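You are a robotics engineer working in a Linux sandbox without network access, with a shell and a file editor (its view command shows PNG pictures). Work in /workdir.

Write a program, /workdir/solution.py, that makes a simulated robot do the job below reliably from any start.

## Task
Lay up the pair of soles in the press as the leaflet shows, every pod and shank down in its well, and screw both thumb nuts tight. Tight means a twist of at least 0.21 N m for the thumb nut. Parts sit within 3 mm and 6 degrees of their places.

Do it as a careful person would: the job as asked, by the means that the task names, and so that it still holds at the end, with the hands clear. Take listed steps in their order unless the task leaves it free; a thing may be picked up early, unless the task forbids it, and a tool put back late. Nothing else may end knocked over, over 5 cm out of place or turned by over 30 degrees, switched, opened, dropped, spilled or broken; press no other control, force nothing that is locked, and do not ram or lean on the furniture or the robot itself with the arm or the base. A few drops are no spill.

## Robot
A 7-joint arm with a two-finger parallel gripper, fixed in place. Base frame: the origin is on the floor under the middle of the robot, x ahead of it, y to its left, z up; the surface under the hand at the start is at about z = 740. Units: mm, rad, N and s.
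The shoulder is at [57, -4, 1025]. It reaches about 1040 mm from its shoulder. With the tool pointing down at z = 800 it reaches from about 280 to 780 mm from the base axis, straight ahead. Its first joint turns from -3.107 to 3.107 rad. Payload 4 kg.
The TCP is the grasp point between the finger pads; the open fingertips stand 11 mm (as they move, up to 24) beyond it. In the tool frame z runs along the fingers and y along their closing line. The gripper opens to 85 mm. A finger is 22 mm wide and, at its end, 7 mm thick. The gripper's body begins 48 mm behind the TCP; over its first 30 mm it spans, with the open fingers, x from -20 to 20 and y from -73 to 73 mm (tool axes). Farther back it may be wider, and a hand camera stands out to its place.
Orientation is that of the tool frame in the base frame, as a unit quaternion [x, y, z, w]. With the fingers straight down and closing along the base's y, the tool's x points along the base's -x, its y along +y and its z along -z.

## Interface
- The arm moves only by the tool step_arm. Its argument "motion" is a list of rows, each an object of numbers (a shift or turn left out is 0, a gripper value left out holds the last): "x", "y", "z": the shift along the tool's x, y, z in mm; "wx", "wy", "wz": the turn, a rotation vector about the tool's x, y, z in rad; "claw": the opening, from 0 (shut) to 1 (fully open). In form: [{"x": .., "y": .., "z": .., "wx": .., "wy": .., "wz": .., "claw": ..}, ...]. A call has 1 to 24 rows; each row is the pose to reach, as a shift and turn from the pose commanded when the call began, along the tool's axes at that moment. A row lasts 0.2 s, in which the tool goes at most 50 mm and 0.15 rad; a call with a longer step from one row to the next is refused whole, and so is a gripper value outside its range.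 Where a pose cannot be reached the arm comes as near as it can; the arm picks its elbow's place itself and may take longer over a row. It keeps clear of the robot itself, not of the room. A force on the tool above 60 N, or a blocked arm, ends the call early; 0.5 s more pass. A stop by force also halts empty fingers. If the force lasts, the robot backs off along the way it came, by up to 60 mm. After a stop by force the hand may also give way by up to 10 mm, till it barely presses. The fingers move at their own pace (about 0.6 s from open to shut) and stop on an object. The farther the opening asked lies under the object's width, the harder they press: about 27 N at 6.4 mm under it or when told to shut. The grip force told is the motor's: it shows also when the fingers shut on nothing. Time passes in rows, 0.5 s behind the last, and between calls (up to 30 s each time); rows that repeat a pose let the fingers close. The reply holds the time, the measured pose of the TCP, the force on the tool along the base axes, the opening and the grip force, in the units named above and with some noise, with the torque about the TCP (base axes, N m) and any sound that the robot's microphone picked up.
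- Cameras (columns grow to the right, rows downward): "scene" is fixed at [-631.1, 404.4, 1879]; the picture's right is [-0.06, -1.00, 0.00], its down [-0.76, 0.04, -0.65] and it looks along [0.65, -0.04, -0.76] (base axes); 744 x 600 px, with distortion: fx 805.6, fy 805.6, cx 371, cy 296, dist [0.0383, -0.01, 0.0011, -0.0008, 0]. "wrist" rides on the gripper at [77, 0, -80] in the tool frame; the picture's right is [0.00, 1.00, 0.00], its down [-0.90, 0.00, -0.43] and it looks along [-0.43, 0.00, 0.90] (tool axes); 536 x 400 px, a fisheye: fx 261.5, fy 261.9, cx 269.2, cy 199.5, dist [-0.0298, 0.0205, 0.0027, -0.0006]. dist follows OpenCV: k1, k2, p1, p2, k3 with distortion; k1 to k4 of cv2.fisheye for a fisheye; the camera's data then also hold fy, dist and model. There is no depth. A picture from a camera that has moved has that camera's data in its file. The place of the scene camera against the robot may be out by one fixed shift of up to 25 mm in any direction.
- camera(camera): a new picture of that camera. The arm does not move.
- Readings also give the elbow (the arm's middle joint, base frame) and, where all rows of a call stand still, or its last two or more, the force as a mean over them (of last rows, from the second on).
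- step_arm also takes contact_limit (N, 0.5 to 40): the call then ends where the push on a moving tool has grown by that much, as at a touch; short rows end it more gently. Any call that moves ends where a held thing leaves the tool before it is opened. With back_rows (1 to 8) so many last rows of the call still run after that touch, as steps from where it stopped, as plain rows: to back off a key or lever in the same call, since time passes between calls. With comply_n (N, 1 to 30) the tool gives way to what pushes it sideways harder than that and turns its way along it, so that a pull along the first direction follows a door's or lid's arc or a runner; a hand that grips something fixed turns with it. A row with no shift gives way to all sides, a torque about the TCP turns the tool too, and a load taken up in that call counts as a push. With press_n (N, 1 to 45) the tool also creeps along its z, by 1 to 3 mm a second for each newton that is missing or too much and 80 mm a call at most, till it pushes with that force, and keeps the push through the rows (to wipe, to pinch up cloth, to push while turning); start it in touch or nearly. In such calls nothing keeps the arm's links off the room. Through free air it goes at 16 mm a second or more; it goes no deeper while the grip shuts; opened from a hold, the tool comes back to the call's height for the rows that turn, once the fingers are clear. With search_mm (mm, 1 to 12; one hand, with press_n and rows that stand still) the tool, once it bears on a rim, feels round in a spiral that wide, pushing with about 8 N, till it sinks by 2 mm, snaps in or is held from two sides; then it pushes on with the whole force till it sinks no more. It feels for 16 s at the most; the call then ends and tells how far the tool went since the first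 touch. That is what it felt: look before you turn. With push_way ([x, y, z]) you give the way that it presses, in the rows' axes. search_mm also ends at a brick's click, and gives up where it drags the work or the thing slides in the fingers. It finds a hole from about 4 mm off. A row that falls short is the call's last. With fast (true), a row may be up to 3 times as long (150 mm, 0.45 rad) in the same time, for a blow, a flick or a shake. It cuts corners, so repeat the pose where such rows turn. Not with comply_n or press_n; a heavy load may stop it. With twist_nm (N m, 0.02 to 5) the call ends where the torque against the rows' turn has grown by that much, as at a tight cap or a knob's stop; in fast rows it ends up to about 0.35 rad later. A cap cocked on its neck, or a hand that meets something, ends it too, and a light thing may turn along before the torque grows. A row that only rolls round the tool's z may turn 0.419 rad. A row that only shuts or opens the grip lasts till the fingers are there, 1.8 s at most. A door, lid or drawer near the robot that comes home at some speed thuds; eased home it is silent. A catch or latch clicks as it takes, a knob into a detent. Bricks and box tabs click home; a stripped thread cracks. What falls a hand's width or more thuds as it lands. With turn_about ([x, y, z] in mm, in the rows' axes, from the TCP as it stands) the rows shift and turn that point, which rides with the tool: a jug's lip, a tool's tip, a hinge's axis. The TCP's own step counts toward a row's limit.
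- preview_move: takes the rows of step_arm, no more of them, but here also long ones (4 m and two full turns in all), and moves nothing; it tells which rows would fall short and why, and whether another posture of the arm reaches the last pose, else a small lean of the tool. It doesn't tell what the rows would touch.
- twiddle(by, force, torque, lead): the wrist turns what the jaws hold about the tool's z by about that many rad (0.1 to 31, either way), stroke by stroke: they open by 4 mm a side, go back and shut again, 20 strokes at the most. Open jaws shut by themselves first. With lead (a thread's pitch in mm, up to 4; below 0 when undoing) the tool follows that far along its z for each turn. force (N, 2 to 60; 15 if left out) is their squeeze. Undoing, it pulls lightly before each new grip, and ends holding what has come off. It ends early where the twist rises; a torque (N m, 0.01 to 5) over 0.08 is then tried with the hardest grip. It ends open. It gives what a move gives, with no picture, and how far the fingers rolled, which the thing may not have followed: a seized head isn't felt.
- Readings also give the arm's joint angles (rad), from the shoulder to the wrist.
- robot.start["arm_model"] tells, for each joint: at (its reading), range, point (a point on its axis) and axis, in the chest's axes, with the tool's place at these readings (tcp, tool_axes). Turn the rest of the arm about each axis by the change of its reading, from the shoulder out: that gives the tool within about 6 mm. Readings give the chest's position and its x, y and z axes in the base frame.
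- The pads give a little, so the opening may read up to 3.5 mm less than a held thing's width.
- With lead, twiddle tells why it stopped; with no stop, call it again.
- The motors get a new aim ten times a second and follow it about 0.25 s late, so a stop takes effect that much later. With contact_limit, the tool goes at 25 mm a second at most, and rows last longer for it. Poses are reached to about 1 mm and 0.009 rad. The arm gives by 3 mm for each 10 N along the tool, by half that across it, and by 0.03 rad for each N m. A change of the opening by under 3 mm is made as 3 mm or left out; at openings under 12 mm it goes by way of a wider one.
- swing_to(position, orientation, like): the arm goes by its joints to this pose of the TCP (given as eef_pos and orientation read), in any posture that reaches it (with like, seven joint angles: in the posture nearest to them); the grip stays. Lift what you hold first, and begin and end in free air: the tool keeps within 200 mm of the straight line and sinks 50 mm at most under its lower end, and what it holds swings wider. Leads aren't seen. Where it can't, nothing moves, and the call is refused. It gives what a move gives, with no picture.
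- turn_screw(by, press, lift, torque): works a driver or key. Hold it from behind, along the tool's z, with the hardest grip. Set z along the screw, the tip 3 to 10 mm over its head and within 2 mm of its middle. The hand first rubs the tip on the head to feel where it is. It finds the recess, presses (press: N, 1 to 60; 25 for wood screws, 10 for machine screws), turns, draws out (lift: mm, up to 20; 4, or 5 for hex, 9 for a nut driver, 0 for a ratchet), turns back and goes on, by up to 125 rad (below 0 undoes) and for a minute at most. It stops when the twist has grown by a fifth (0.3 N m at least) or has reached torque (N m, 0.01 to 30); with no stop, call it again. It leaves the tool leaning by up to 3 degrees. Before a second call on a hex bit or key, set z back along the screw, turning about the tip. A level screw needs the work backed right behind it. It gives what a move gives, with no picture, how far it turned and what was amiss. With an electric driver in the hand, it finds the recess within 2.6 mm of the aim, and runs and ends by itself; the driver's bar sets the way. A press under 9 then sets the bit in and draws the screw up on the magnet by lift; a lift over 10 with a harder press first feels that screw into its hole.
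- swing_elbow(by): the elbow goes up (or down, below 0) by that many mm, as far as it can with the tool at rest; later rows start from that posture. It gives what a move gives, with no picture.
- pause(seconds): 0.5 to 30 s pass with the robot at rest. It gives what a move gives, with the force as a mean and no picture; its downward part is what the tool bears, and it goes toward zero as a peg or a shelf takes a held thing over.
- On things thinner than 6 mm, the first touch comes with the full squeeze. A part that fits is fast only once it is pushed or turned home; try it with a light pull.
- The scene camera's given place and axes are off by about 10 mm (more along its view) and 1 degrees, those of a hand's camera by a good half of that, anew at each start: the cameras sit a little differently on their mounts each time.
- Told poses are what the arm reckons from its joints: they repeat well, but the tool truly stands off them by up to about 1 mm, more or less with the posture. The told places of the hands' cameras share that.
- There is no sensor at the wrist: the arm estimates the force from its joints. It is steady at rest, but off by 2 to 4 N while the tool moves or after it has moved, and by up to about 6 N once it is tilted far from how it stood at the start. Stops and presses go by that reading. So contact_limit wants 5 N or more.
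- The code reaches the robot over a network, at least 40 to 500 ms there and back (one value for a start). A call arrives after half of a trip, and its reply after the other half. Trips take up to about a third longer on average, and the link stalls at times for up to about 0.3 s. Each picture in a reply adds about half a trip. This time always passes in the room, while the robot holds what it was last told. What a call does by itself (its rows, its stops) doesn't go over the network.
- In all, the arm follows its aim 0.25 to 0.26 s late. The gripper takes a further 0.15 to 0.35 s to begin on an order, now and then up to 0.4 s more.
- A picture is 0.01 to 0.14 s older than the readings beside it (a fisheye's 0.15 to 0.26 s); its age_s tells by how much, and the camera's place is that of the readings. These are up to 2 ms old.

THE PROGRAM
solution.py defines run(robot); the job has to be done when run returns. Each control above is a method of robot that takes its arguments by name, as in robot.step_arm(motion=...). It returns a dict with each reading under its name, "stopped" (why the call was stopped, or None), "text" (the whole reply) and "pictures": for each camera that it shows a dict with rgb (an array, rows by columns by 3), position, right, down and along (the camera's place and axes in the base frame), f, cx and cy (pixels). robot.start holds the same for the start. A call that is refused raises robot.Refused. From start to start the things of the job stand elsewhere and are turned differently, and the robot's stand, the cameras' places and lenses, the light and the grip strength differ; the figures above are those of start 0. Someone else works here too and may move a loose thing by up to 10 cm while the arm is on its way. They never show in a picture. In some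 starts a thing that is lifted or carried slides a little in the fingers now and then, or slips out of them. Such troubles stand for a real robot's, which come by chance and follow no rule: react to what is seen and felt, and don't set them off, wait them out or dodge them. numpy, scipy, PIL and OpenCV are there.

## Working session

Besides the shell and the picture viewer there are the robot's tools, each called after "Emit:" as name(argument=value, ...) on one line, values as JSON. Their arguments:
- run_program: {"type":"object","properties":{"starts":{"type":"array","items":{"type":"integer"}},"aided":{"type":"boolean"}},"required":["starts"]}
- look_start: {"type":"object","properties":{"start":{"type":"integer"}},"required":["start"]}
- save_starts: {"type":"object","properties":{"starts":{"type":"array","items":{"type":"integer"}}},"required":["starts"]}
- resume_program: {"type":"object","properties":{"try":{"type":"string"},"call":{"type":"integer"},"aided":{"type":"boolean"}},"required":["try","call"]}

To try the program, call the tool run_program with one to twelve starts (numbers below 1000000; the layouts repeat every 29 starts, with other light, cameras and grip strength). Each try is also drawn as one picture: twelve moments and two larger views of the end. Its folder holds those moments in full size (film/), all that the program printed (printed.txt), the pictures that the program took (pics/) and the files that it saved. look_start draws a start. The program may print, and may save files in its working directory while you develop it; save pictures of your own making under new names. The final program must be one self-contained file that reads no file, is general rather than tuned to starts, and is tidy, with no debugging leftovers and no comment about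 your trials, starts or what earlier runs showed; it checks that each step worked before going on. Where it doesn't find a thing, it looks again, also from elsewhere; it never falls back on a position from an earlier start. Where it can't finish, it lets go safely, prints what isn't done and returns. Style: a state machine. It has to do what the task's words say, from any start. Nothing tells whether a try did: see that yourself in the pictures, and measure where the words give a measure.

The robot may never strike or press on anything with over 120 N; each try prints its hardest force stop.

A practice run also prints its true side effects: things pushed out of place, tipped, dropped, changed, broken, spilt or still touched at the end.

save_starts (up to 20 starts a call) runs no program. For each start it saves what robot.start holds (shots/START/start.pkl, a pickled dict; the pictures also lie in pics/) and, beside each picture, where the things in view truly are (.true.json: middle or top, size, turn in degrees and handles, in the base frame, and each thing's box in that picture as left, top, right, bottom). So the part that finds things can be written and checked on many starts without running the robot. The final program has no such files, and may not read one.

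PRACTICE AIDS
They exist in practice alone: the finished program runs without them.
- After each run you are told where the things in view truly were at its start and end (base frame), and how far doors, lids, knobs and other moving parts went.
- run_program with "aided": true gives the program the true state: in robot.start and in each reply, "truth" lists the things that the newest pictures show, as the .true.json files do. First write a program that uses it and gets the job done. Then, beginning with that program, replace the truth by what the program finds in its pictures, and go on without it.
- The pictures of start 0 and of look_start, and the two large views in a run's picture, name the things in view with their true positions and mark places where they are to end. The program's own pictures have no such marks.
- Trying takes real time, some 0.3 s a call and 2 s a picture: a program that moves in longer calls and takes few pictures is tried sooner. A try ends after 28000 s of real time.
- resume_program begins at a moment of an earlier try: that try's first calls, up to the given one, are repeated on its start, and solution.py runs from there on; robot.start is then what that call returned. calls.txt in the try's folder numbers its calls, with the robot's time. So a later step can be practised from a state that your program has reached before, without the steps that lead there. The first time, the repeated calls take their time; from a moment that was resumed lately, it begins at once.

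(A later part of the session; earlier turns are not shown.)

```bash
cd /workdir; cat src/a_geom.py src/b_parts.py
```

```text
"""Lays up a pair of soles in a pin press and screws the press down.

Lengths are in mm, angles in rad; poses are 4 x 4 matrices in the base frame unless said otherwise.
A part's frame lies in the middle of its underside, with x along it (on a sole toward the toe).
The press frame lies in the middle of the plate's top, with x toward the toes and y to the left.
"""
from dataclasses import dataclass, field
from functools import cache

import cv2
import numpy as np
from scipy.interpolate import CubicSpline
from scipy.ndimage import gaussian_filter1d, maximum_filter
from scipy.spatial.transform import Rotation


# ---------------------------------------------------------------- geometry

FLIP = np.diag([1.0, -1.0, -1.0])


def rotv(v):
    return Rotation.from_rotvec(np.asarray(v, float)).as_matrix()


def rotz(angle):
    c, s = np.cos(angle), np.sin(angle)
    return np.array([[c, -s, 0], [s, c, 0], [0, 0, 1.0]])


def logr(R):
    return Rotation.from_matrix(R).as_rotvec()


def wrap(angle):
    return (angle + np.pi) % (2 * np.pi) - np.pi


def ramp(x, low, high):
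    return np.clip((x - low) / (high - low), 0, 1)


def pose(R=None, p=(0, 0, 0)):
    T = np.eye(4)
    if R is not None:
        T[:3, :3] = R
    T[:3, 3] = p
    return T


def flat(x, y, z, yaw=0.0):
    return pose(rotz(yaw), (x, y, z))


def nudge(step):
    return pose(rotv(step[3:6]), step[:3])


def step_of(T):
    return np.r_[T[:3, 3], logr(T[:3, :3])]


def inv(T):
    return pose(T[:3, :3].T, -T[:3, :3].T @ T[:3, 3])


def apply(T, points):
    return np.asarray(points, float) @ T[:3, :3].T + T[:3, 3]


def at_height(points, z):
    return np.c_[points, np.full(len(points), z)]


def raised(T, by):
    return flat(0, 0, by) @ T


def yaw_of(T):
    return np.arctan2(T[1, 0], T[0, 0])


def lean_of(T):
    return np.arccos(np.clip(T[2, 2], -1, 1))


def apart(A, B):
    """Distance between two poses as seen from above."""
    return np.linalg.norm(A[:2, 3] - B[:2, 3])


def down(heading, tilt=0.0, lean=0.0):
    """Tool axes with the fingers down, the camera toward the heading and the tips tilted that way."""
    return Rotation.from_euler('ZYX', (heading, -tilt, lean)).as_matrix() @ FLIP


# ---------------------------------------------------------------- the press and its parts

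TABLE, PLATE = 740.0, 752.0
LEFT, RIGHT = 1, -1
SOLE_Y = 55.1
STUD_X, STUD_Y, STUD_TOP = -7.8, 119.3, 78.0
PINS = [(-112.0, 55.9), (-65.8, 21.3), (-66.1, 91.8), (35.6, 99.1), (57.9, 11.0), (112.0, 45.5)]
PIN_TOP = 34.0
PITCH, THREAD = 1.25, 7.5
PRINTED = np.array([
    (-104.9, -1.2), (-100.5, -15.7), (-87.9, -24.4), (-72.8, -27.3), (-57.4, -26.0), (-42.4, -22.6), (-27.4, -18.9),
    (-12.1, -17.1), (3.2, -19.0), (17.8, -24.1), (31.8, -30.6), (46.4, -35.6), (61.8, -37.2), (77.1, -35.4),
    (91.2, -29.6), (102.1, -18.7), (104.7, -3.7), (99.7, 10.7), (89.0, 21.7), (75.6, 29.3), (61.0, 34.4),
    (45.8, 36.8), (30.4, 36.8), (15.0, 35.0), (-0.2, 32.4), (-15.5, 30.2), (-30.9, 29.1), (-46.4, 29.5),
    (-61.8, 30.0), (-77.3, 29.3), (-91.8, 24.6), (-102.7, 14.0)])
WALL, RIM, LINE = range(3)


def sole(grow, n=120, y=0.0, side=LEFT):
    """Points and outward normals of the outline printed on the plate, grown by so much."""
    count = len(PRINTED)
    curve = CubicSpline(np.arange(count + 1), np.vstack([PRINTED, PRINTED[:1]]), bc_type='periodic')
    t = np.linspace(0, count, n, endpoint=False)
    along = curve(t, 1)
    normals = np.c_[along[:, 1], -along[:, 0]] / np.linalg.norm(along, axis=1)[:, None]
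    return (curve(t) + grow * normals + [0, y]) * [1, side], normals * [1, side]


def circle(x, y, radius, n=36):
    angles = np.linspace(0, 2 * np.pi, n, endpoint=False)
    normals = np.c_[np.cos(angles), np.sin(angles)]
    return [x, y] + radius * normals, normals


def segment(a, b, n):
    along = np.subtract(b, a) / np.linalg.norm(np.subtract(b, a))
    return np.linspace(a, b, n), np.tile([along[1], -along[0]], (n, 1))


def rectangle(x, y, length, width, nx, ny, corner=2.5):
    a, b = length / 2, width / 2
    sides = [segment((corner - a, -b), (a - corner, -b), nx), segment((a, corner - b), (a, b - corner), ny),
             segment((a - corner, b), (corner - a, b), nx), segment((-a, b - corner), (-a, corner - b), ny)]
    return np.vstack([points for points, _ in sides]) + [x, y], np.vstack([normals for _, normals in sides])


class Shape:
    """The edges that a picture shows of a thing, from (curve, sort, height, drop) entries.

    A WALL is the silhouette, which lies lower by its drop where it faces the camera;
    a RIM borders a darker hollow; a LINE is thin and dark.
    """

    def __init__(self, colour, curves, side=LEFT):
        counts = [len(curve[0]) for curve, *_ in curves]
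        self.colour = colour
        self.sort, heights, self.drop = (np.repeat([entry[k] for entry in curves], counts) for k in (1, 2, 3))
        self.points = np.c_[np.vstack([curve[0] for curve, *_ in curves]) * [1, side], heights]
        self.normals = np.c_[np.vstack([curve[1] for curve, *_ in curves]) * [1, side], np.zeros(len(heights))]


@dataclass(eq=False)
class Kind:
    """A kind of part, drawn as its left-hand version."""
    name: str
    colour: str
    height: float
    outline: tuple
    wall: tuple
    marks: list = field(default_factory=list)
    relief: list = field(default_factory=list)
    symmetry: int = 1

    @property
    def round(self):
        return self.symmetry == 0

    @property
    def sided(self):
        return self.symmetry == 1

    @property
    def size(self):
        return np.abs(self.outline[0]).max()

    def turns(self):
        """The turns that leave it looking the same."""
        return [flat(0, 0, 0, angle) for angle in np.linspace(0, 2 * np.pi, self.symmetry or 24, endpoint=False)]

    def nearest(self, T, to):
        return min((T @ turn for turn in self.turns()), key=lambda turned: abs(yaw_of(inv(to) @ turned)))

    def shape(self, side=LEFT, marked=True):
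        return Shape(self.colour, [(self.outline, WALL, *self.wall)] + self.marks * marked, side)


def pod(name, colour, radius):
    rings = [(circle(0, 0, share * radius, 24), LINE, 10, 0) for share in (0.68, 0.34)]
    return Kind(name, colour, 10, circle(0, 0, radius - 0.15), (8.8, 7.8), rings, symmetry=0)


HEEL_WELL, SHANK_WELL, BALL_WELL = (-73.1, 1.0), (-12.1, 6.0), (47.9, -16.0)
SMALL_WELLS = [(42.9, 19.0), (82.9, -7.0)]
WELL_DEPTH = 10.4
WELLS = [circle(*HEEL_WELL, 19.8), rectangle(*SHANK_WELL, 61.3, 19.6, 16, 5), circle(*BALL_WELL, 13.75),
         *(circle(*well, 11.2) for well in SMALL_WELLS)]
PLATE_OUTLINE = rectangle(0, 0, 250, 276, 2, 2, 0)
HANDLE, HANDLE_TOP = (-7.5, 5.3, 68.0, 33.0), 25.0

OUTSOLE = Kind('outsole', 'dark', 8, sole(1.7), (8, 6))
MIDSOLE = Kind('midsole', 'blue', 17, sole(1.95), (17, 16.2), [(well, RIM, 17, 0) for well in WELLS],
               [(well, 17 - WELL_DEPTH) for well in WELLS])
BOARD = Kind('press board', 'wood', 9, sole(1.95), (9, 7), relief=[(rectangle(*HANDLE, 2, 2, 0), HANDLE_TOP)])
SHANK = Kind('shank', 'white', 10, rectangle(0, 0, 59.6, 17.8, 16, 6), (10, 0),
             [(segment((-22, y), (22, y), 10), LINE, 10, 0) for y in (-4, 0, 4)], symmetry=2)
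HEEL_POD = pod('yellow heel pod', 'yellow', 19.0)
BALL_POD = pod('red ball pod', 'red', 13.0)
SMALL_POD = pod('green small pod', 'green', 10.5)
BAR = Kind('bar', 'red', 10, rectangle(0, 0, 270, 28, 40, 8), (10, 8),
           [(circle(x, 0, 4.6, 16), RIM, 10, 0) for x in (-STUD_Y, STUD_Y)], symmetry=2)
NUT = Kind('thumb nut', 'dark', 15, circle(0, 0, 14.7, 48), (14.4, 9), [(circle(0, 0, 4, 20), RIM, 15, 0)],
           symmetry=0)
PRINT = Shape('print', [(sole(0, 140, SOLE_Y, side), LINE, 0, 0) for side in (LEFT, RIGHT)])
INSERTS = (SHANK, HEEL_POD, BALL_POD, SMALL_POD)
LEAFLET_WIDTH = 430.0
LEAFLET_FOOT = Shape('white', [(segment((0, LEAFLET_WIDTH / 2), (0, -LEAFLET_WIDTH / 2), 44), WALL, 0, 0)])
STOCK = {OUTSOLE: 1, MIDSOLE: 1, BOARD: 1, BAR: 1, SHANK: 2, HEEL_POD: 2, BALL_POD: 2, SMALL_POD: 4, NUT: 2}


@dataclass(eq=False)
class Part:
    kind: Kind
    side: int
    T: np.ndarray
    range: float = np.inf
    missed: bool = False

    @property
    def astray(self):
        """Whether it lies on something else than the table."""
        return abs(self.T[2, 3] - TABLE) > 0.5 or lean_of(self.T) > 0.01


@dataclass(eq=False)
class Step:
    """One part to put in, and its place in the press frame."""
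    kind: Kind
    side: int
    place: np.ndarray

    def __str__(self):
        return self.kind.name if self.kind is BAR else f'{self.kind.name} ({"left" if self.side == LEFT else "right"})'


def leaflet_steps():
    def pair(kind, z, x=0.0, y=0.0):
        return [Step(kind, side, flat(x, side * (SOLE_Y + y), z)) for side in (LEFT, RIGHT)]

    stack = OUTSOLE.height + MIDSOLE.height
    floor = stack - WELL_DEPTH
    return [*pair(OUTSOLE, 0), *pair(MIDSOLE, OUTSOLE.height),
            *pair(SHANK, floor, *SHANK_WELL), *pair(HEEL_POD, floor, *HEEL_WELL), *pair(BALL_POD, floor, *BALL_WELL),
            *pair(SMALL_POD, floor, *SMALL_WELLS[0]), *pair(SMALL_POD, floor, *SMALL_WELLS[1]), *pair(BOARD, stack),
            Step(BAR, LEFT, flat(STUD_X, 0, stack + HANDLE_TOP, np.pi / 2)),
            *pair(NUT, stack + HANDLE_TOP + BAR.height, STUD_X, STUD_Y - SOLE_Y)]
```

```bash
cd /workdir; cat src/c_vision.py
```

```text
# ---------------------------------------------------------------- vision

DIRECTIONS = 24


def tip_reach(gap):
    """How far the fingertips stand beyond the TCP at this opening."""
    return np.sqrt(57.5 ** 2 - (min(gap, 85) / 2 - 5.5) ** 2) - 33.0


def hand_blocks(gap):
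    """One half of the gripper as (half thickness along x, convex profile in y and z) in the tool frame."""
    y, tip = gap / 2, tip_reach(gap)
    return [(11.0, [(y, tip), (y + 7.8, tip), (y + 9.5, tip - 20), (y + 13, tip - 38), (y, tip - 38)]),
            (13.5, [(y + 2, tip - 38), (y + 13, tip - 38), (y + 31, tip - 48), (y + 32, tip - 58), (y + 2, tip - 52)]),
            (13.5, [(y + 32, tip - 50), (y + 19, tip - 50), (30, -90), (y / 4 + 61, -90)]),
            (19.5, [(y + 2, tip - 43), (y + 8, tip - 39), (y + 14, tip - 46), (18, -80), (7, -75)]),
            (18.0, [(0, -53), (18, -53), (38, -75), (0, -90)]),
            (30.0, [(0, -72), (30, -72), (38, -90), (0, -90)])]


def sample(image, uv, how=cv2.INTER_LINEAR):
    return cv2.remap(image, *np.moveaxis(uv.astype(np.float32), -1, 0).copy(), how)


def camera_pose(picture):
    U, _, V = np.linalg.svd(np.array([picture['right'], picture['down'], picture['along']], float).T)
    return pose(U @ V, picture['position'])


def table_colour(picture):
    """The commonest bright colour in a picture of the table; it serves as white."""
    logs = np.log(cv2.GaussianBlur(picture['rgb'][:230].astype(np.float32), (0, 0), 1.5) + 4)
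    a, b, light = logs[..., 0] - logs[..., 1], logs[..., 2] - logs[..., 1], logs.mean(2)
    lit = light > np.percentile(light, 90) - 0.6
    counts, edges_a, edges_b = np.histogram2d(a[lit], b[lit], bins=60, range=[[-0.2, 0.4], [-0.45, 0.15]])
    i, j = np.unravel_index(cv2.GaussianBlur(counts, (0, 0), 1.5).argmax(), counts.shape)
    near = lit & (np.hypot(a - edges_a[i], b - edges_b[j]) < 0.04)
    return np.exp([np.median(a[near]), 0, np.median(b[near])])


class Fisheye:
    def __init__(self, picture):
        self.focal = np.array([picture['f'], picture['fy']])
        self.centre = np.array([picture['cx'], picture['cy']])
        self.terms = np.r_[picture['dist'][3::-1], 1.0]

    def project(self, points):
        radius = np.hypot(points[..., 0], points[..., 1]) + 1e-9
        angle = np.arctan2(radius, points[..., 2])
        gain = angle * np.polyval(self.terms, angle ** 2) / radius
        return points[..., :2] * gain[..., None] * self.focal + self.centre

    def rays(self, uv):
        xy = (uv - self.centre) / self.focal
        angle = bent = np.linalg.norm(xy, axis=-1, keepdims=True) + 1e-12
        for _ in range(6):
            angle = bent / np.polyval(self.terms, angle ** 2)
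        return np.concatenate([xy / bent * np.sin(angle), np.cos(angle)], axis=-1)


class View:
    """A white-balanced wrist picture with its pose and a mask of the pixels that nothing hides."""

    def __init__(self, picture, tool, mount, gap, white):
        self.lens = Fisheye(picture)
        self.tool = tool
        self.T = tool @ mount
        self.rgb = (picture['rgb'] / white).astype(np.float32)
        logs = np.log(cv2.GaussianBlur(self.rgb, (0, 0), 0.7) + 6)
        self.a, self.b = logs[..., 0] - logs[..., 1], logs[..., 2] - logs[..., 1]
        self.light = np.log(self.rgb.mean(2) + 6)
        usual = cv2.medianBlur(np.clip(self.rgb.mean(2), 0, 255).astype(np.uint8), 61).astype(np.float32)
        self.glare = np.clip(logs.min(2) - np.log(usual + 6) - 0.05, 0, 0.3)
        self.clear = np.zeros(self.light.shape, np.uint8)
        cv2.circle(self.clear, self.lens.centre.astype(int), int(self.lens.focal[0] * 1.07), 1, -1)
        self.clear[:3] = self.clear[-3:] = self.clear[:, :3] = self.clear[:, -3:] = 0
        for side in (1, -1):
            for half, profile in hand_blocks(gap):
                self.hide(apply(tool, [(x, side * y, z) for x in (-half, half) for y, z in profile]))

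    def hide(self, corners):
        """Masks the convex body with these corners."""
        uv = self.pixels(np.linspace(corners[:, None], corners[None], 4).reshape(-1, 3))
        hull = cv2.convexHull(uv.round().astype(np.int32))
        cv2.fillConvexPoly(self.clear, hull, 0)
        cv2.polylines(self.clear, [hull], True, 0, 3)

    def pixels(self, points):
        return self.lens.project(apply(inv(self.T), points))

    def shows(self, points):
        uv = self.pixels(points)
        return sample(self.clear, uv.reshape(len(uv), -1, 2), cv2.INTER_NEAREST).reshape(uv.shape[:-1]) > 0

    def below(self, z):
        return flat(*self.T[:2, 3], z)

    def ground(self, uv, plane, height):
        """Where the rays of these pixels meet a height above the plane, in its frame."""
        T = inv(plane) @ self.T
        rays = self.lens.rays(uv) @ T[:3, :3].T
        return T[:2, 3] + rays[:, :2] * (height - T[2, 3]) / np.minimum(rays[:, 2:], -1e-3)

    def tone(self, colour):
        """An image in which things of this colour are bright."""
        a, b = self.a, self.b
        if colour == 'blue':
            return 0.6 * (b - a)
        if colour == 'wood':
            return 1.5 * (a - b)
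        if colour == 'yellow':
            return 1.5 * (1 - np.exp(b)) + self.glare
        if colour == 'red':
            return a - 0.3 * np.abs(b) + self.glare
        if colour == 'green':
            return -a - 0.6 * b + self.glare
        if colour == 'white':
            return self.light + np.where(b - a < 0.2, 3 * (b - a), 0.8 - (b - a))
        return -self.light

    def edge_pixels(self, colour):
        """Pixels on the borders of a colour (or on printed lines), with outward directions and strengths up to 100."""
        if colour == 'print':
            image = cv2.GaussianBlur(self.light, (0, 0), 0.8)
            xx, yy, xy = (cv2.Sobel(image, cv2.CV_32F, *order) / 4 for order in ((2, 0), (0, 2), (1, 1)))
            strength, angle = 1.5 * (xx + yy + np.hypot(xx - yy, 2 * xy)), np.arctan2(2 * xy, xx - yy) / 2
        else:
            image = cv2.GaussianBlur(self.tone(colour), (0, 0), 0.8)
            x, y = (cv2.Sobel(image, cv2.CV_32F, *order) / -8 for order in ((1, 0), (0, 1)))
            strength, angle = np.hypot(x, y), np.arctan2(y, x)
        out = np.dstack([np.cos(angle), np.sin(angle)])
        uv = np.dstack(np.indices(image.shape)[::-1]).astype(float)
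        keep = (strength > 0.02) & (self.clear > 0)
        keep &= (strength >= sample(strength, uv + out)) & (strength >= sample(strength, uv - out))
        return uv[keep], out[keep], (100 * ramp(strength[keep], 0.0, 0.045)).astype(np.uint8)

    def colours(self, points):
        """(a, b, light) at those of the points that show; one row of NaN if none does."""
        uv = self.pixels(points)[self.shows(points)][None]
        if uv.size == 0:
            return np.full((1, 3), np.nan)
        return np.column_stack([sample(image, uv)[0] for image in (self.a, self.b, self.light)])


@dataclass(eq=False)
class Edges:
    """For each point of a shape: where it lies, and the edge found across it in the picture."""
    points: np.ndarray
    uv: np.ndarray
    out: np.ndarray
    shift: np.ndarray
    found: np.ndarray
    seen: np.ndarray

    def misses(self, lens, in_camera):
        return ((lens.project(apply(in_camera, self.points)) - self.uv) * self.out).sum(1)[self.found]


def trace(view, shape, T, reach):
    """Looks for the shape's edges within reach pixels of where the pose puts them."""
    in_camera = inv(view.T) @ T
    points = shape.points.copy()
    points[:, 2] -= shape.drop * (((np.linalg.inv(in_camera)[:3, 3] - points) * shape.normals).sum(1) > 0)
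    uv, ahead, outside = (view.lens.project(apply(in_camera, points + step))
                          for step in (0, np.cross([0, 0, 1.0], shape.normals), shape.normals))
    along = (ahead - uv) / np.linalg.norm(ahead - uv, axis=1)[:, None]
    out = np.c_[along[:, 1], -along[:, 0]]
    out *= np.sign(((outside - uv) * out).sum(1) + 1e-9)[:, None]
    steps = np.arange(-np.ceil(reach) - 3, np.ceil(reach) + 3.1, 0.5)
    strip = uv[:, None] + out[:, None] * steps[:, None]

    def slope(image, order=1):
        profile = sum(sample(image, strip + k * along[:, None], cv2.INTER_CUBIC) for k in (-1, 0, 1)) / 3
        return gaussian_filter1d(profile, 1.7, axis=1, order=order)

    score = np.where((shape.sort == LINE)[:, None], 8 * slope(view.light, 2), 3 * slope(view.light))
    sharpness = score.copy()
    wall = shape.sort == WALL
    if wall.any():
        score[wall] = -2 * slope(view.tone(shape.colour))[wall]
        sharpness[wall] = np.linalg.norm(slope(view.rgb)[wall], axis=2)
    free = cv2.erode(sample(view.clear, strip, cv2.INTER_NEAREST), np.ones((1, 5), np.uint8)) > 0
    liking = np.minimum(score, 0.096 + 0.2 * score) * np.exp(-0.5 * (steps / reach) ** 2) * free
    liking[:, 1:-1] *= (score[:, 1:-1] >= score[:, :-2]) & (score[:, 1:-1] >= score[:, 2:])
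    rows = np.arange(len(points))
    best = liking[:, 5:-5].argmax(1) + 5
    seen = free[:, len(steps) // 2]
    found = (score[rows, best] > 0.022) & (liking[rows, best] > 0) & seen
    window, farthest = np.arange(-3, 6), np.where(wall & (slope(view.light)[rows, best + 2] > 0.03), 5, 3)
    sharpest = window[np.where(window <= farthest[:, None], sharpness[rows[:, None], best[:, None] + window], -1).argmax(1)]
    peaked = (-3 < sharpest) & (sharpest < farthest)
    best = best + sharpest * peaked
    low, mid, high = (np.where(peaked, sharpness[rows, best + k], score[rows, best + k]) for k in (-1, 0, 1))
    shift = steps[best] + 0.25 * np.clip((low - high) / np.minimum(low - 2 * mid + high, -1e-9), -1, 1)
    return Edges(points, uv + out * shift[:, None], out, shift, found, seen)


def settle(misses, z, scales):
    """Robust least squares on pixel misses, with a unit Gaussian prior on the unknowns z."""
    start = misses(z)
    J = np.array([(misses(z + 1e-4 * axis) - start) / 1e-4 for axis in np.eye(len(z))]).T
    for scale in scales:
        miss = misses(z)
        weight = (1 + (miss / scale) ** 2) ** -1.5
        z = z - np.linalg.solve(J.T @ (J * weight[:, None]) + np.eye(len(z)), J.T @ (weight * miss) + z)
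    return z


@dataclass(eq=False)
class Fit:
    """A pose, the share of the shape that is in view, the share of that which lies on edges, and its stretch."""
    T: np.ndarray
    seen: float
    match: float
    stretch: np.ndarray


def fit(views, shape, guess, slack, reaches=(7, 4, 2.5, 2), stretch=(0, 0)):
    """Moves the shape onto its edges.

    The slack tells how freely it shifts along and turns about its own axes, and, if it has two more
    entries, how freely it stretches along x and y, as soft things do in the grip.
    """
    axes = np.eye(8)[:len(slack)] * np.array(slack)[:, None]
    axes = axes[axes.any(1)]

    def placed(z):
        step = z @ axes
        return guess @ nudge(step) @ np.diag([*(1 + step[6:] + stretch), 1, 1])

    z = np.zeros(len(axes))
    for reach in reaches:
        traced = [(view, trace(view, shape, placed(z), reach)) for view in views]

        def misses(z):
            return np.concatenate([edges.misses(view.lens, inv(view.T) @ placed(z)) for view, edges in traced])

        z = settle(misses, z, np.geomspace(reach / 2, max(reach / 6, 0.4), 5))
    traced = [trace(view, shape, placed(z), 2) for view in views]
    seen = np.array([edges.seen for edges in traced])
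    hits = np.array([edges.found & (np.abs(edges.shift) < 1) for edges in traced])
    outline = shape.sort == shape.sort[0]
    match = max(hits.sum() / max(seen.sum(), 1), hits[:, outline].sum() / max(seen[:, outline].sum(), 1))
    return Fit(guess @ nudge(z @ axes), seen.mean(), match, (z @ axes)[6:] + stretch)


def search(view, shape, plane, symmetry=1, count=6, span=480):
    """(score, pose) of where the shape, lying in the plane near its origin, agrees with the picture's edges."""
    size = np.abs(shape.points[:, :2]).max()
    cell = 4.0 if size > 60 else 2.0
    rim = int(size * 1.3 / cell) + 2
    n = int(2 * span / cell)
    corner = -span - rim * cell
    uv, out, strength = view.edge_pixels(shape.colour)
    votes = np.zeros((DIRECTIONS, n + 2 * rim, n + 2 * rim), np.uint8)
    top, foot = shape.points[0, 2], shape.points[0, 2] - shape.drop[0]
    on_top = view.ground(uv, plane, top)
    normals = (view.ground(uv + out[:, ::-1] * [0.5, -0.5], plane, top) - on_top)[:, ::-1] * [1, -1]
    facing = (((inv(plane) @ view.T)[:2, 3] - on_top) * normals).sum(1) > 0
    cells = ((view.ground(uv, plane, np.where(facing, foot, top)[:, None]) - corner) / cell).round().astype(int)
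    bins = (np.arctan2(normals[:, 1], normals[:, 0]) / (2 * np.pi) * DIRECTIONS).round().astype(int)
    inside = ((cells >= 0) & (cells < n + 2 * rim)).all(1)
    for turn in (0, DIRECTIONS // 2) if shape.colour == 'print' else (0,):
        np.maximum.at(votes, ((bins[inside] + turn) % DIRECTIONS, *cells[inside].T), strength[inside])
    votes = np.maximum(votes, maximum_filter(votes, 3, mode='wrap') // 5 * 4)
    grid = np.dstack([*np.indices(votes.shape[1:]) * cell + corner, np.full(votes.shape[1:], top)])
    votes[:, ~view.shows(apply(plane, grid))] = 35
    chosen = np.flatnonzero(shape.sort == shape.sort[0])
    chosen = chosen[::max(1, len(chosen) // 44)]
    best, best_yaw = np.zeros((n, n), np.uint16), np.zeros((n, n))
    for yaw in np.arange(0, 2 * np.pi / symmetry, 1.4 * cell / size) if symmetry else [0.0]:
        offsets = (shape.points[chosen] @ rotz(yaw).T / cell).round().astype(int) + rim
        ways = (np.arctan2(shape.normals[chosen, 1], shape.normals[chosen, 0]) + yaw) / (2 * np.pi) * DIRECTIONS
        total = np.zeros((n, n), np.uint16)
        for (i, j, _), way in zip(offsets, ways.round().astype(int) % DIRECTIONS):
            total += votes[way, i:i + n, j:j + n]
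        best_yaw[total > best] = yaw
        np.maximum(best, total, out=best)
    guesses = []
    while len(guesses) < count and best.max() > 50 * len(chosen):
        i, j = np.unravel_index(best.argmax(), best.shape)
        guesses.append((int(best.max()), plane @ flat(i * cell - span, j * cell - span, 0, best_yaw[i, j])))
        best[max(i - 5, 0):i + 6, max(j - 5, 0):j + 7] = 0
    return guesses


def has_colour(view, kind, side, T):
    """Whether what lies just inside the outline has the colour of this kind of part."""
    points, normals = (array * [1, side] for array in kind.outline)
    a, b, light = np.median(view.colours(apply(T, at_height(points - 4 * normals, kind.wall[0]))), axis=0)
    around = np.median(view.colours(apply(T, at_height(points + 10 * normals, 0)))[:, 2])
    return {'dark': abs(a) < 0.12 and -0.08 < b < 0.3 and light < around - 0.03,
            'white': abs(a) < 0.1 and 0.01 < b < 0.25 and light > around - 0.05,
            'blue': b - a > 0.45,
            'wood': 0.05 < a < 0.32 and -0.45 < b < -0.08,
            'yellow': b < -0.1 and -0.1 < a < -0.45 * b,
            'red': a > 0.14 and abs(b) < 0.6 * a,
            'green': a < -0.1 and b < 0.03}[kind.colour]


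def on_table(view, kind, side, T):
    """Whether bare table shows round the outline."""
    points, normals = (array * [1, side] for array in kind.outline)
    around = view.colours(apply(T, at_height(points + 10 * normals, 0)))
    return np.mean(np.hypot(around[:, 0], around[:, 1]) < 0.055) > 0.35


def locate(view, kind, side, guess, marked=False, reaches=(5, 3, 2)):
    """The fit of a part that lies close to the guess and in the same plane."""
    return fit([view], kind.shape(side, marked), guess, (30, 30, 0, 0, 0, 0.5 * (not kind.round)), reaches)


def confirm(view, part):
    """The fit of a part that still lies where it was seen, or None."""
    found = locate(view, part.kind, part.side, part.T, True, (7, 4, 2.5, 2))
    least = 0.45 if part.kind.round and has_colour(view, part.kind, part.side, found.T) else 0.7
    return found if found.seen > 0.5 and found.match > least and apart(found.T, part.T) < 8 else None


def fills_well(view, kind, place):
    """Whether the midsole's blue is covered all over the middle of a well."""
    colours = view.colours(apply(place, at_height(np.vstack([kind.outline[0] * share for share in (0.3, 0.65)]), 10)))
    return np.mean(colours[:, 1] - colours[:, 0] < 0.5 * (1 + (kind is SMALL_POD)) - 0.15) > 0.9


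def spot(view, kind, side, span=480):
    """The fits of all parts of a kind that lie on the table in this view, best first."""
    guesses = search(view, kind.shape(side, marked=False), view.below(TABLE), kind.symmetry, 4 if kind.sided else 12, span)
    fits = [locate(view, kind, side, guess) for _, guess in guesses]
    fits = [f for f in fits if f.seen >= (0.65 if kind.sided else 0.88) and f.match > 0.75
            and has_colour(view, kind, side, f.T) and on_table(view, kind, side, f.T)]
    fits.sort(key=lambda f: -f.match)
    return [f for k, f in enumerate(fits) if all(apart(f.T, better.T) > kind.size for better in fits[:k])]


def spot_astray(views, kind, side, x, y):
    """The fits of parts of a kind that lie near (x, y) at any height and slant, best first."""
    shape = kind.shape(side, marked=False)
    slants = [rotv([tilt * np.cos(way), tilt * np.sin(way), 0])
              for tilt, count in ((0, 1), (0.28, 6), (0.56, 10), (0.85, 12)) for way in np.arange(count) * 2 * np.pi / count]
    guesses = [guess for z in np.arange(TABLE + 10, PLATE + STUD_TOP, 24) for R in slants
               for guess in search(views[0], shape, pose(R, (x, y, z)), kind.symmetry, 2 if kind.size > 60 else 5, 110)]
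    slack = (15, 15, 15, 0.2, 0.2, 0.2 * (not kind.round))
    fits = []
    for _, guess in sorted(guesses, key=lambda guess: -guess[0])[:60]:
        found = fit(views, shape, fit(views[:1], shape, guess, slack, (7, 4)).T, slack, (12, 9, 6, 4, 2.5, 2))
        if found.seen > 0.5 and found.match > 0.6 and any(has_colour(view, kind, side, found.T) for view in views):
            fits.append(found)
    return sorted(fits, key=lambda found: -found.match)


def calibrate(views, mount, press):
    """Finds where the camera truly sits on the hand, and the press, from views of the printed outlines."""
    slack = np.r_[[10] * 3, [0.02] * 3, 30, 30, 0.1, np.tile([0.15] * 3 + [0.0003] * 3, len(views))]
    traced = [trace(view, PRINT, fit([view], PRINT, press, (20, 20, 15, 0.03, 0.03, 0.05)).T, 2) for view in views]

    def poses(z):
        x = z * slack
        return mount @ nudge(x[:6]), press @ flat(x[6], x[7], 0, x[8]), x[9:].reshape(-1, 6)

    def misses(z):
        camera, plate, errors = poses(z)
        return np.concatenate([edges.misses(view.lens, inv(view.tool @ nudge(error) @ camera) @ plate)
                               for view, edges, error in zip(views, traced, errors)])

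    z = np.zeros(len(slack))
    for scales in ((30, 10, 5), (3, 1.5, 1), (0.7, 0.5, 0.5)):
        z = settle(misses, z, scales)
    return *poses(z)[:2], np.median(np.abs(misses(z)))
```

```bash
cd /workdir; cat src/d_arm.py src/e_plan.py
```

```text
# ---------------------------------------------------------------- the arm

BASE_AXIS = np.array([60.0, 0.0])
SHOULDER = np.array([60.0, 0.0, 1025.0])
WRIST_TO_TCP = 309.5
STROKE = 85.0
TOUCHED = 'as was asked'
POSE_NOISE = np.diag([0.45] * 3 + [0.003] * 3) ** 2


class Setback(Exception):
    """A move did not work out; the text tells what was seen or felt."""


def polar(T):
    """A tool pose as radius and azimuth round the base axis, height, roll against the azimuth, tilt and lean."""
    x, y = T[:2, 3] - BASE_AXIS
    azimuth = np.arctan2(y, x)
    heading, pitch, lean = Rotation.from_matrix(T[:3, :3] @ FLIP).as_euler('ZYX')
    return np.array([np.hypot(x, y), azimuth, T[2, 3], wrap(heading - azimuth), -pitch, lean])


def from_polar(radius, azimuth, z, roll, tilt, lean=0.0):
    x, y = BASE_AXIS + radius * np.array([np.cos(azimuth), np.sin(azimuth)])
    return pose(down(azimuth + roll, tilt, lean), (x, y, z))


def eased(count):
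    """Shares of a way that start and end gently and never step by more than 1 / count."""
    n = int(np.ceil(count)) + 3
    speeds = np.minimum(np.minimum(np.arange(1, n + 1), np.arange(n, 0, -1)), 2.5)
    return np.cumsum(speeds) / speeds.sum()


def sweep(stops, step=38.0):
    """Poses along the arcs between polar stops."""
    poses = []
    for a, b in zip(stops, stops[1:]):
        way = b - a
        length = np.linalg.norm([way[0], way[1] * max(a[0], b[0]), way[2]])
        count = max(length, 300 * np.linalg.norm([way[1] + way[3], way[4], way[5]])) / step
        poses += [from_polar(*(a + way * share)) for share in (eased(count) if count > 1e-3 else [])]
    return poses + [from_polar(*stops[-1])]


class Arm:
    """Drives the robot by poses in the base frame and keeps its latest readings.

    Rows count from the commanded pose, which is not told: a Kalman filter estimates it as the aim.
    """

    def __init__(self, robot):
        self.robot = robot
        self.settle(robot.start)

    def read(self, reply):
        self.T = pose(Rotation.from_quat(reply['orientation']).as_matrix(), reply['eef_pos'])
        self.gap = reply['finger_gap']
        self.joints = np.array(reply['joint angles'])
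        self.force = np.array(reply['contact_force'])
        self.stopped = reply.get('stopped')
        self.text = reply['text']
        if self.stopped and 'as was asked' not in self.stopped:  #DEV
            log('   stopped:', self.stopped[:250], 'force', self.force, 'z %.1f' % self.T[2, 3])  #DEV

    def settle(self, reply):
        """Takes the measured pose as the aim, after a call that left the commanded one unknown."""
        self.read(reply)
        self.aim, self.doubt = self.T.copy(), 2 * POSE_NOISE

    def move_aim(self, T):
        back = inv(T) @ self.aim
        R = back[:3, :3]
        carry = np.block([[R, np.cross(back[:3, 3], R, axis=0)], [np.zeros((3, 3)), R]])
        self.aim, self.doubt = T.copy(), carry @ self.doubt @ carry.T + 0.01 * POSE_NOISE

    def send(self, poses, gap=None, **options):
        """One call of step_arm; True if the tool got to the last pose."""
        rows = [dict(zip(('x', 'y', 'z', 'wx', 'wy', 'wz'), step_of(inv(self.aim) @ T).tolist())) for T in poses]
        if gap is not None:
            rows[0]['claw'] = float(np.clip(gap / STROKE, 0, 1))
        reply = self.robot.step_arm(motion=rows, **options)
        self.read(reply)
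        miss = step_of(inv(poses[-1]) @ self.T)
        if self.stopped and TOUCHED in self.stopped:
            way = poses[-1][:3, 3] - self.aim[:3, 3]
            share = (self.T[:3, 3] - self.aim[:3, 3]) @ way / (way @ way)
            self.move_aim(self.aim @ nudge(share * step_of(inv(self.aim) @ poses[-1])))
            self.doubt += 0.3 * POSE_NOISE
            return False
        if self.stopped or np.linalg.norm(miss[:3]) > 7 or np.linalg.norm(miss[3:]) > 0.04:
            log('   off by', miss, self.text[-300:] if not self.stopped else '')  #DEV
            self.settle(reply)
            return False
        self.move_aim(poses[-1])
        self.miss = miss  #DEV
        return True

    def refine_aim(self):
        """Draws the aim toward the measured pose; for use in free air."""
        gain = self.doubt @ np.linalg.inv(self.doubt + POSE_NOISE)
        self.aim = self.aim @ nudge(gain @ step_of(inv(self.aim) @ self.T))
        self.doubt = self.doubt - gain @ self.doubt

    def follow(self, poses, gap=None):
        """Runs through the poses in free air."""
        for first in range(0, len(poses), 24):
            if not self.send(poses[first:first + 24], None if first else gap):
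                raise Setback(self.stopped or 'the arm fell short')
        self.refine_aim()

    def straight(self, T, step):
        shift, turn = T[:3, 3] - self.aim[:3, 3], logr(self.aim[:3, :3].T @ T[:3, :3])
        shares = eased(max(np.linalg.norm(shift) / step, np.linalg.norm(turn) / 0.12))
        return [pose(self.aim[:3, :3] @ rotv(turn * share), self.aim[:3, 3] + shift * share) for share in shares]

    def line(self, T, gap=None):
        self.follow(self.straight(T, 35) + [T], gap)

    def rise(self, by):
        self.line(raised(self.aim, by))

    def feel(self, T, limit=7.0, step=4.0):
        """Moves slowly toward T and stops at a touch; True if there was one."""
        step = max(step, np.linalg.norm(T[:3, 3] - self.aim[:3, 3]) / 20)
        there = self.send(self.straight(T, step), contact_limit=limit)
        if self.stopped and TOUCHED not in self.stopped:
            raise Setback(self.stopped)
        return not there

    def feel_round(self, radius):
        """Presses down lightly in a spiral until what is held sinks in."""
        way = (self.aim[:3, :3].T @ [0, 0, -1.0]).tolist()
        self.settle(self.robot.step_arm(motion=[{}, {}], press_n=8, search_mm=radius, push_way=way))

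    def twiddle(self, by, torque):
        """Screws on what lies between the jaws; returns the angle turned and whether the torque was reached."""
        reply = self.robot.twiddle(by=by, lead=PITCH, torque=torque)
        self.settle(reply)
        log('   twiddle', by, torque, reply['fingers rolled'], reply['strokes'], reply.get('heard'), self.gap)  #DEV
        if self.stopped and 'twist' not in self.stopped:
            raise Setback(self.stopped)
        return reply['fingers rolled'], bool(self.stopped)

    def ends(self, T):
        """The aim and T in polar form, with rolls between which the wrist's range lets it turn."""
        start, end = polar(self.aim), polar(T)
        start[3] = self.joints[6] + wrap(start[3] - self.joints[6])
        if abs(end[3] - start[3]) > np.pi and abs(end[3]) > np.pi - 0.1:
            end[3] -= 2 * np.pi * np.sign(end[3])
        return start, end

    def grip(self, gap):
        self.send([self.aim], gap)


# ---------------------------------------------------------------- planning

SHUT_BY = 7.0


@dataclass(eq=False)
class Grip:
    """The tool's pose in a part's frame, the width between the pads and the opening to come in with.

    A final grip suits putting the part into the press; the others only serve to bring it nearer.
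    """
    T: np.ndarray
    width: float
    opening: float
    final: bool
    cost: float


def make_grips(x, y, z, headings, tilts, width, final=False, cost=0.0, aside=0.0):
    """Grips whose pads are centred on (x, y), or so far aside of it, with their lowest corner at height z."""
    tip = tip_reach(width)
    for heading in headings:
        for tilt in tilts:
            R = down(heading, tilt)
            middle = R @ [aside - 11 * np.sign(tilt) * ramp(abs(tilt), 0.18, 0.8), 0, tip]
            T = pose(R, (x - middle[0], y - middle[1], z - R[2, 2] * tip + 11 * abs(R[2, 0])))
            for room, extra in ((14, 0.0), (7, 0.5)):
                yield Grip(T, width, min(width + room, STROKE), final, cost + extra + 2 * abs(tilt))


@cache
def grips(kind, side):
    both, across = (0, np.pi), (np.pi / 2, -np.pi / 2)
    tilts = np.radians([-20, -10, 0, 10, 20, 30, 40, 50, 58])
    if kind.round:
        around, width = np.radians(np.arange(0, 360, 15)), 2 * kind.size
        found = [*make_grips(0, 0, 6.5 if kind is NUT else 4.0, around, [0], width, final=True),
                 *make_grips(0, 0, 1.5, around, tilts, width),
                 *(grip for aside in (-6, 6) for grip in make_grips(0, 0, 2.5, around, [0], width, aside=aside))]
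    elif kind is SHANK:
        found = [*make_grips(0, 0, 4.0, both, [0], 18, final=True),
                 *make_grips(0, 0, 1.5, both, tilts, 18), *make_grips(0, 0, 1.5, across, tilts, 60)]
    elif kind is BAR:
        found = [*make_grips(24, 0, 2.0, [0], [0], 28, final=True), *make_grips(-24, 0, 2.0, [np.pi], [0], 28, final=True),
                 *make_grips(0, 0, 1.5, both, tilts, 28)]
    elif kind is BOARD:
        x, y, length, width = HANDLE
        found = [*make_grips(x + 6, side * y, 12, both, [0], width, final=True),
                 *make_grips(x + 6, side * y, 10.5, both, tilts, width),
                 *make_grips(x, side * y, 10.5, across, tilts, length, cost=0.3)]
    else:
        z = 1.5 if kind is OUTSOLE else 4.0
        found = [*make_grips(-22, side * 5.8, z, [0], [0.18], 52, final=True),
                 *make_grips(-15, side * 6.4, 1.5, both, tilts, 52)]
        if kind is MIDSOLE:
            for turn in np.radians(np.arange(-60, 61, 20)):
                x, y = np.array(HEEL_WELL) - 26 * np.array([np.cos(turn), np.sin(turn)])
                headings = side * turn + np.array(across)
                found += make_grips(x, side * y, 8.5, headings, tilts, 13, cost=3.0)
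    return found


@cache
def hand_points(gap):
    """Points all over the gripper, its camera and the wrist, in the tool frame."""
    points = []
    for half, profile in hand_blocks(gap):
        rim = np.linspace(profile, np.roll(profile, 1, axis=0), 7).reshape(-1, 2)
        points += [(x, side * y, z) for x in np.linspace(-half, half, 6) for y, z in rim for side in (1, -1)]
    points += [(x, y, z) for x, y in circle(0, 0, 47, 30)[0] for z in range(-260, -79, 20)]
    points += [(x, y, z) for x in range(45, 106, 6) for y in range(-30, 31, 6) for z in (-64, -120)]
    return np.array(points)


def body_points(kind, side):
    """Points all over a part's underside, in its own frame."""
    return at_height(np.vstack([kind.outline[0] * [1, side] * share for share in (1, 0.7, 0.35)]), 0)


def in_reach(T, spare=0):
    wrists = apply(T, [0, 0, -WRIST_TO_TCP]) + [[0, 0, 0], [0, 0, 100]]
    return all(255 + spare < np.linalg.norm(wrist - SHOULDER) < 718 - spare for wrist in wrists)


def awkwardness(T):
    roll = abs(polar(T)[3])
    return 0.3 * roll + 1.5 * ramp(roll, 2.5, 3.0)


class Terrain:
    """Heights of all that stands on the table, grown sideways by a margin, on a millimetre grid."""
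    CORNER, SIZE = np.array([-500, -900]), (1800, 1050)

    def __init__(self, press, leaflet, parts, margin):
        self.to_press = inv(press)
        self.heights = np.full(self.SIZE, TABLE, np.float32)
        self.paint(press, PLATE_OUTLINE, 0)
        for k in range(10):
            self.paint(leaflet, rectangle(140 + 7.5 * k, 0, 300 - 15 * k, LEAFLET_WIDTH + 20, 2, 2, 0), 32 * (k + 1))
        for part in sorted(parts, key=lambda part: part.T[2, 3]):
            for curve, height in [(part.kind.outline, part.kind.height), *part.kind.relief]:
                self.paint(part.T, curve, height, part.side)
        for side in (LEFT, RIGHT):
            for pin in PINS:
                self.paint(press, circle(*pin, 3.8, 12), PIN_TOP, side)
            self.paint(press, circle(STUD_X, STUD_Y, 4.2, 12), STUD_TOP, side)
        self.heights = cv2.dilate(self.heights, cv2.getStructuringElement(cv2.MORPH_ELLIPSE, (2 * margin + 1,) * 2))

    def cells(self, points):
        return (apply(self.to_press, points)[:, :2] - self.CORNER).round().astype(np.int32)

    def paint(self, T, curve, height, side=LEFT):
        rim = apply(T, at_height(curve[0] * [1, side], height))
        cells = self.cells(rim)
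        corner = cells.min(0)
        inside = cv2.fillPoly(np.zeros(np.ptp(cells, axis=0)[::-1] + 1, np.uint8), [cells - corner], 1)
        x, y = np.clip(np.argwhere(inside.T) + corner, 0, np.array(self.SIZE[::-1]) - 1).T
        plane = np.linalg.lstsq(np.c_[cells, np.ones(len(cells))], rim[:, 2], rcond=None)[0]
        self.heights[y, x] = np.minimum(plane[0] * x + plane[1] * y + plane[2], rim[:, 2].max())

    def headroom(self, T, points):
        """How far the lowest of these points, placed at T, lies above what is under it."""
        placed = apply(T, points)
        x, y = np.clip(self.cells(placed), 0, np.array(self.SIZE[::-1]) - 1).T
        return (placed[:, 2] - self.heights[y, x]).min()


class Planner:
    """Chooses grips and places at which the arm reaches and the hand touches nothing."""

    def __init__(self, press, leaflet, parts):
        self.tight, self.roomy, self.wide = (Terrain(press, leaflet, parts, margin) for margin in (2, 5, 14))

    def cost(self, tool, opening, spare=0):
        points = hand_points(round(opening))
        if not in_reach(tool, spare) or self.tight.headroom(tool, points) < 0.2:
            return np.inf
        return awkwardness(tool) + (self.roomy.headroom(tool, points) < 0.2)

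    def ranked(self, kind, side, T, final):
        """The usable grips on a part at T, the best first."""
        costs = {grip: grip.cost + self.cost(T @ grip.T, grip.opening) for grip in grips(kind, side) if grip.final == final}
        return sorted((grip for grip in costs if costs[grip] < np.inf), key=costs.get)

    def staging(self, part, grip, held, table):
        """A free place on the table to set a part down at, where a final grip suits it; None if there is none."""
        kind, side = part.kind, part.side
        body = body_points(kind, side)
        spots = [flat(x, y, TABLE, yaw_of(part.T) + turn)
                 for x, y in table.spots for turn in np.radians(np.arange(-120, 121, 20))]
        spots.sort(key=lambda T: apart(T, part.T) + 100 * abs(wrap(yaw_of(T) - yaw_of(part.T))))
        for spot in spots:
            tool = spot @ inv(held)
            if (in_reach(tool) and table.holds(apply(spot, body[:len(body) // 3:6]))
                    and self.wide.headroom(spot, body) > -0.5 and self.cost(tool, grip.opening) < 1.0
                    and any(self.cost(spot @ final.T, final.opening, spare=15) < 0.6
                            for final in grips(kind, side) if final.final)):
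                return spot
        return None


class Table:
    """The part of the table's top that is known for sure: the hull of all that was seen lying on it."""

    def __init__(self, points):
        self.hull = cv2.convexHull(points[:, :2].astype(np.float32))
        grid = np.mgrid[-700:800:25, -700:800:25].reshape(2, -1).T
        self.spots = [xy for xy in grid if 330 < np.linalg.norm(xy - BASE_AXIS) < 760 and self.holds([xy])]

    def holds(self, points):
        return all(cv2.pointPolygonTest(self.hull, (float(p[0]), float(p[1])), False) >= 0 for p in points)


def route(terrain, start, end, points, headroom=14.0):
    """Polar stops that lead up, across and down, as low as the terrain lets these points of the hand pass."""
    inner = min(start[0], end[0])
    ways = [[start, end], [start, np.r_[inner, start[1], end[2:]], end], [start, np.r_[inner, end[1], start[2:]], end]]

    def lowest(way):
        return max(T[2, 3] + headroom - terrain.headroom(T, points) for T in sweep(way, step=8))

    heights = [lowest(way) for way in ways]
    best = int(np.argmin(np.add(heights, [0, 60, 60])))
    return [start, *(np.r_[stop[:2], max(stop[2], heights[best]), stop[3:]] for stop in ways[best]), end]
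```

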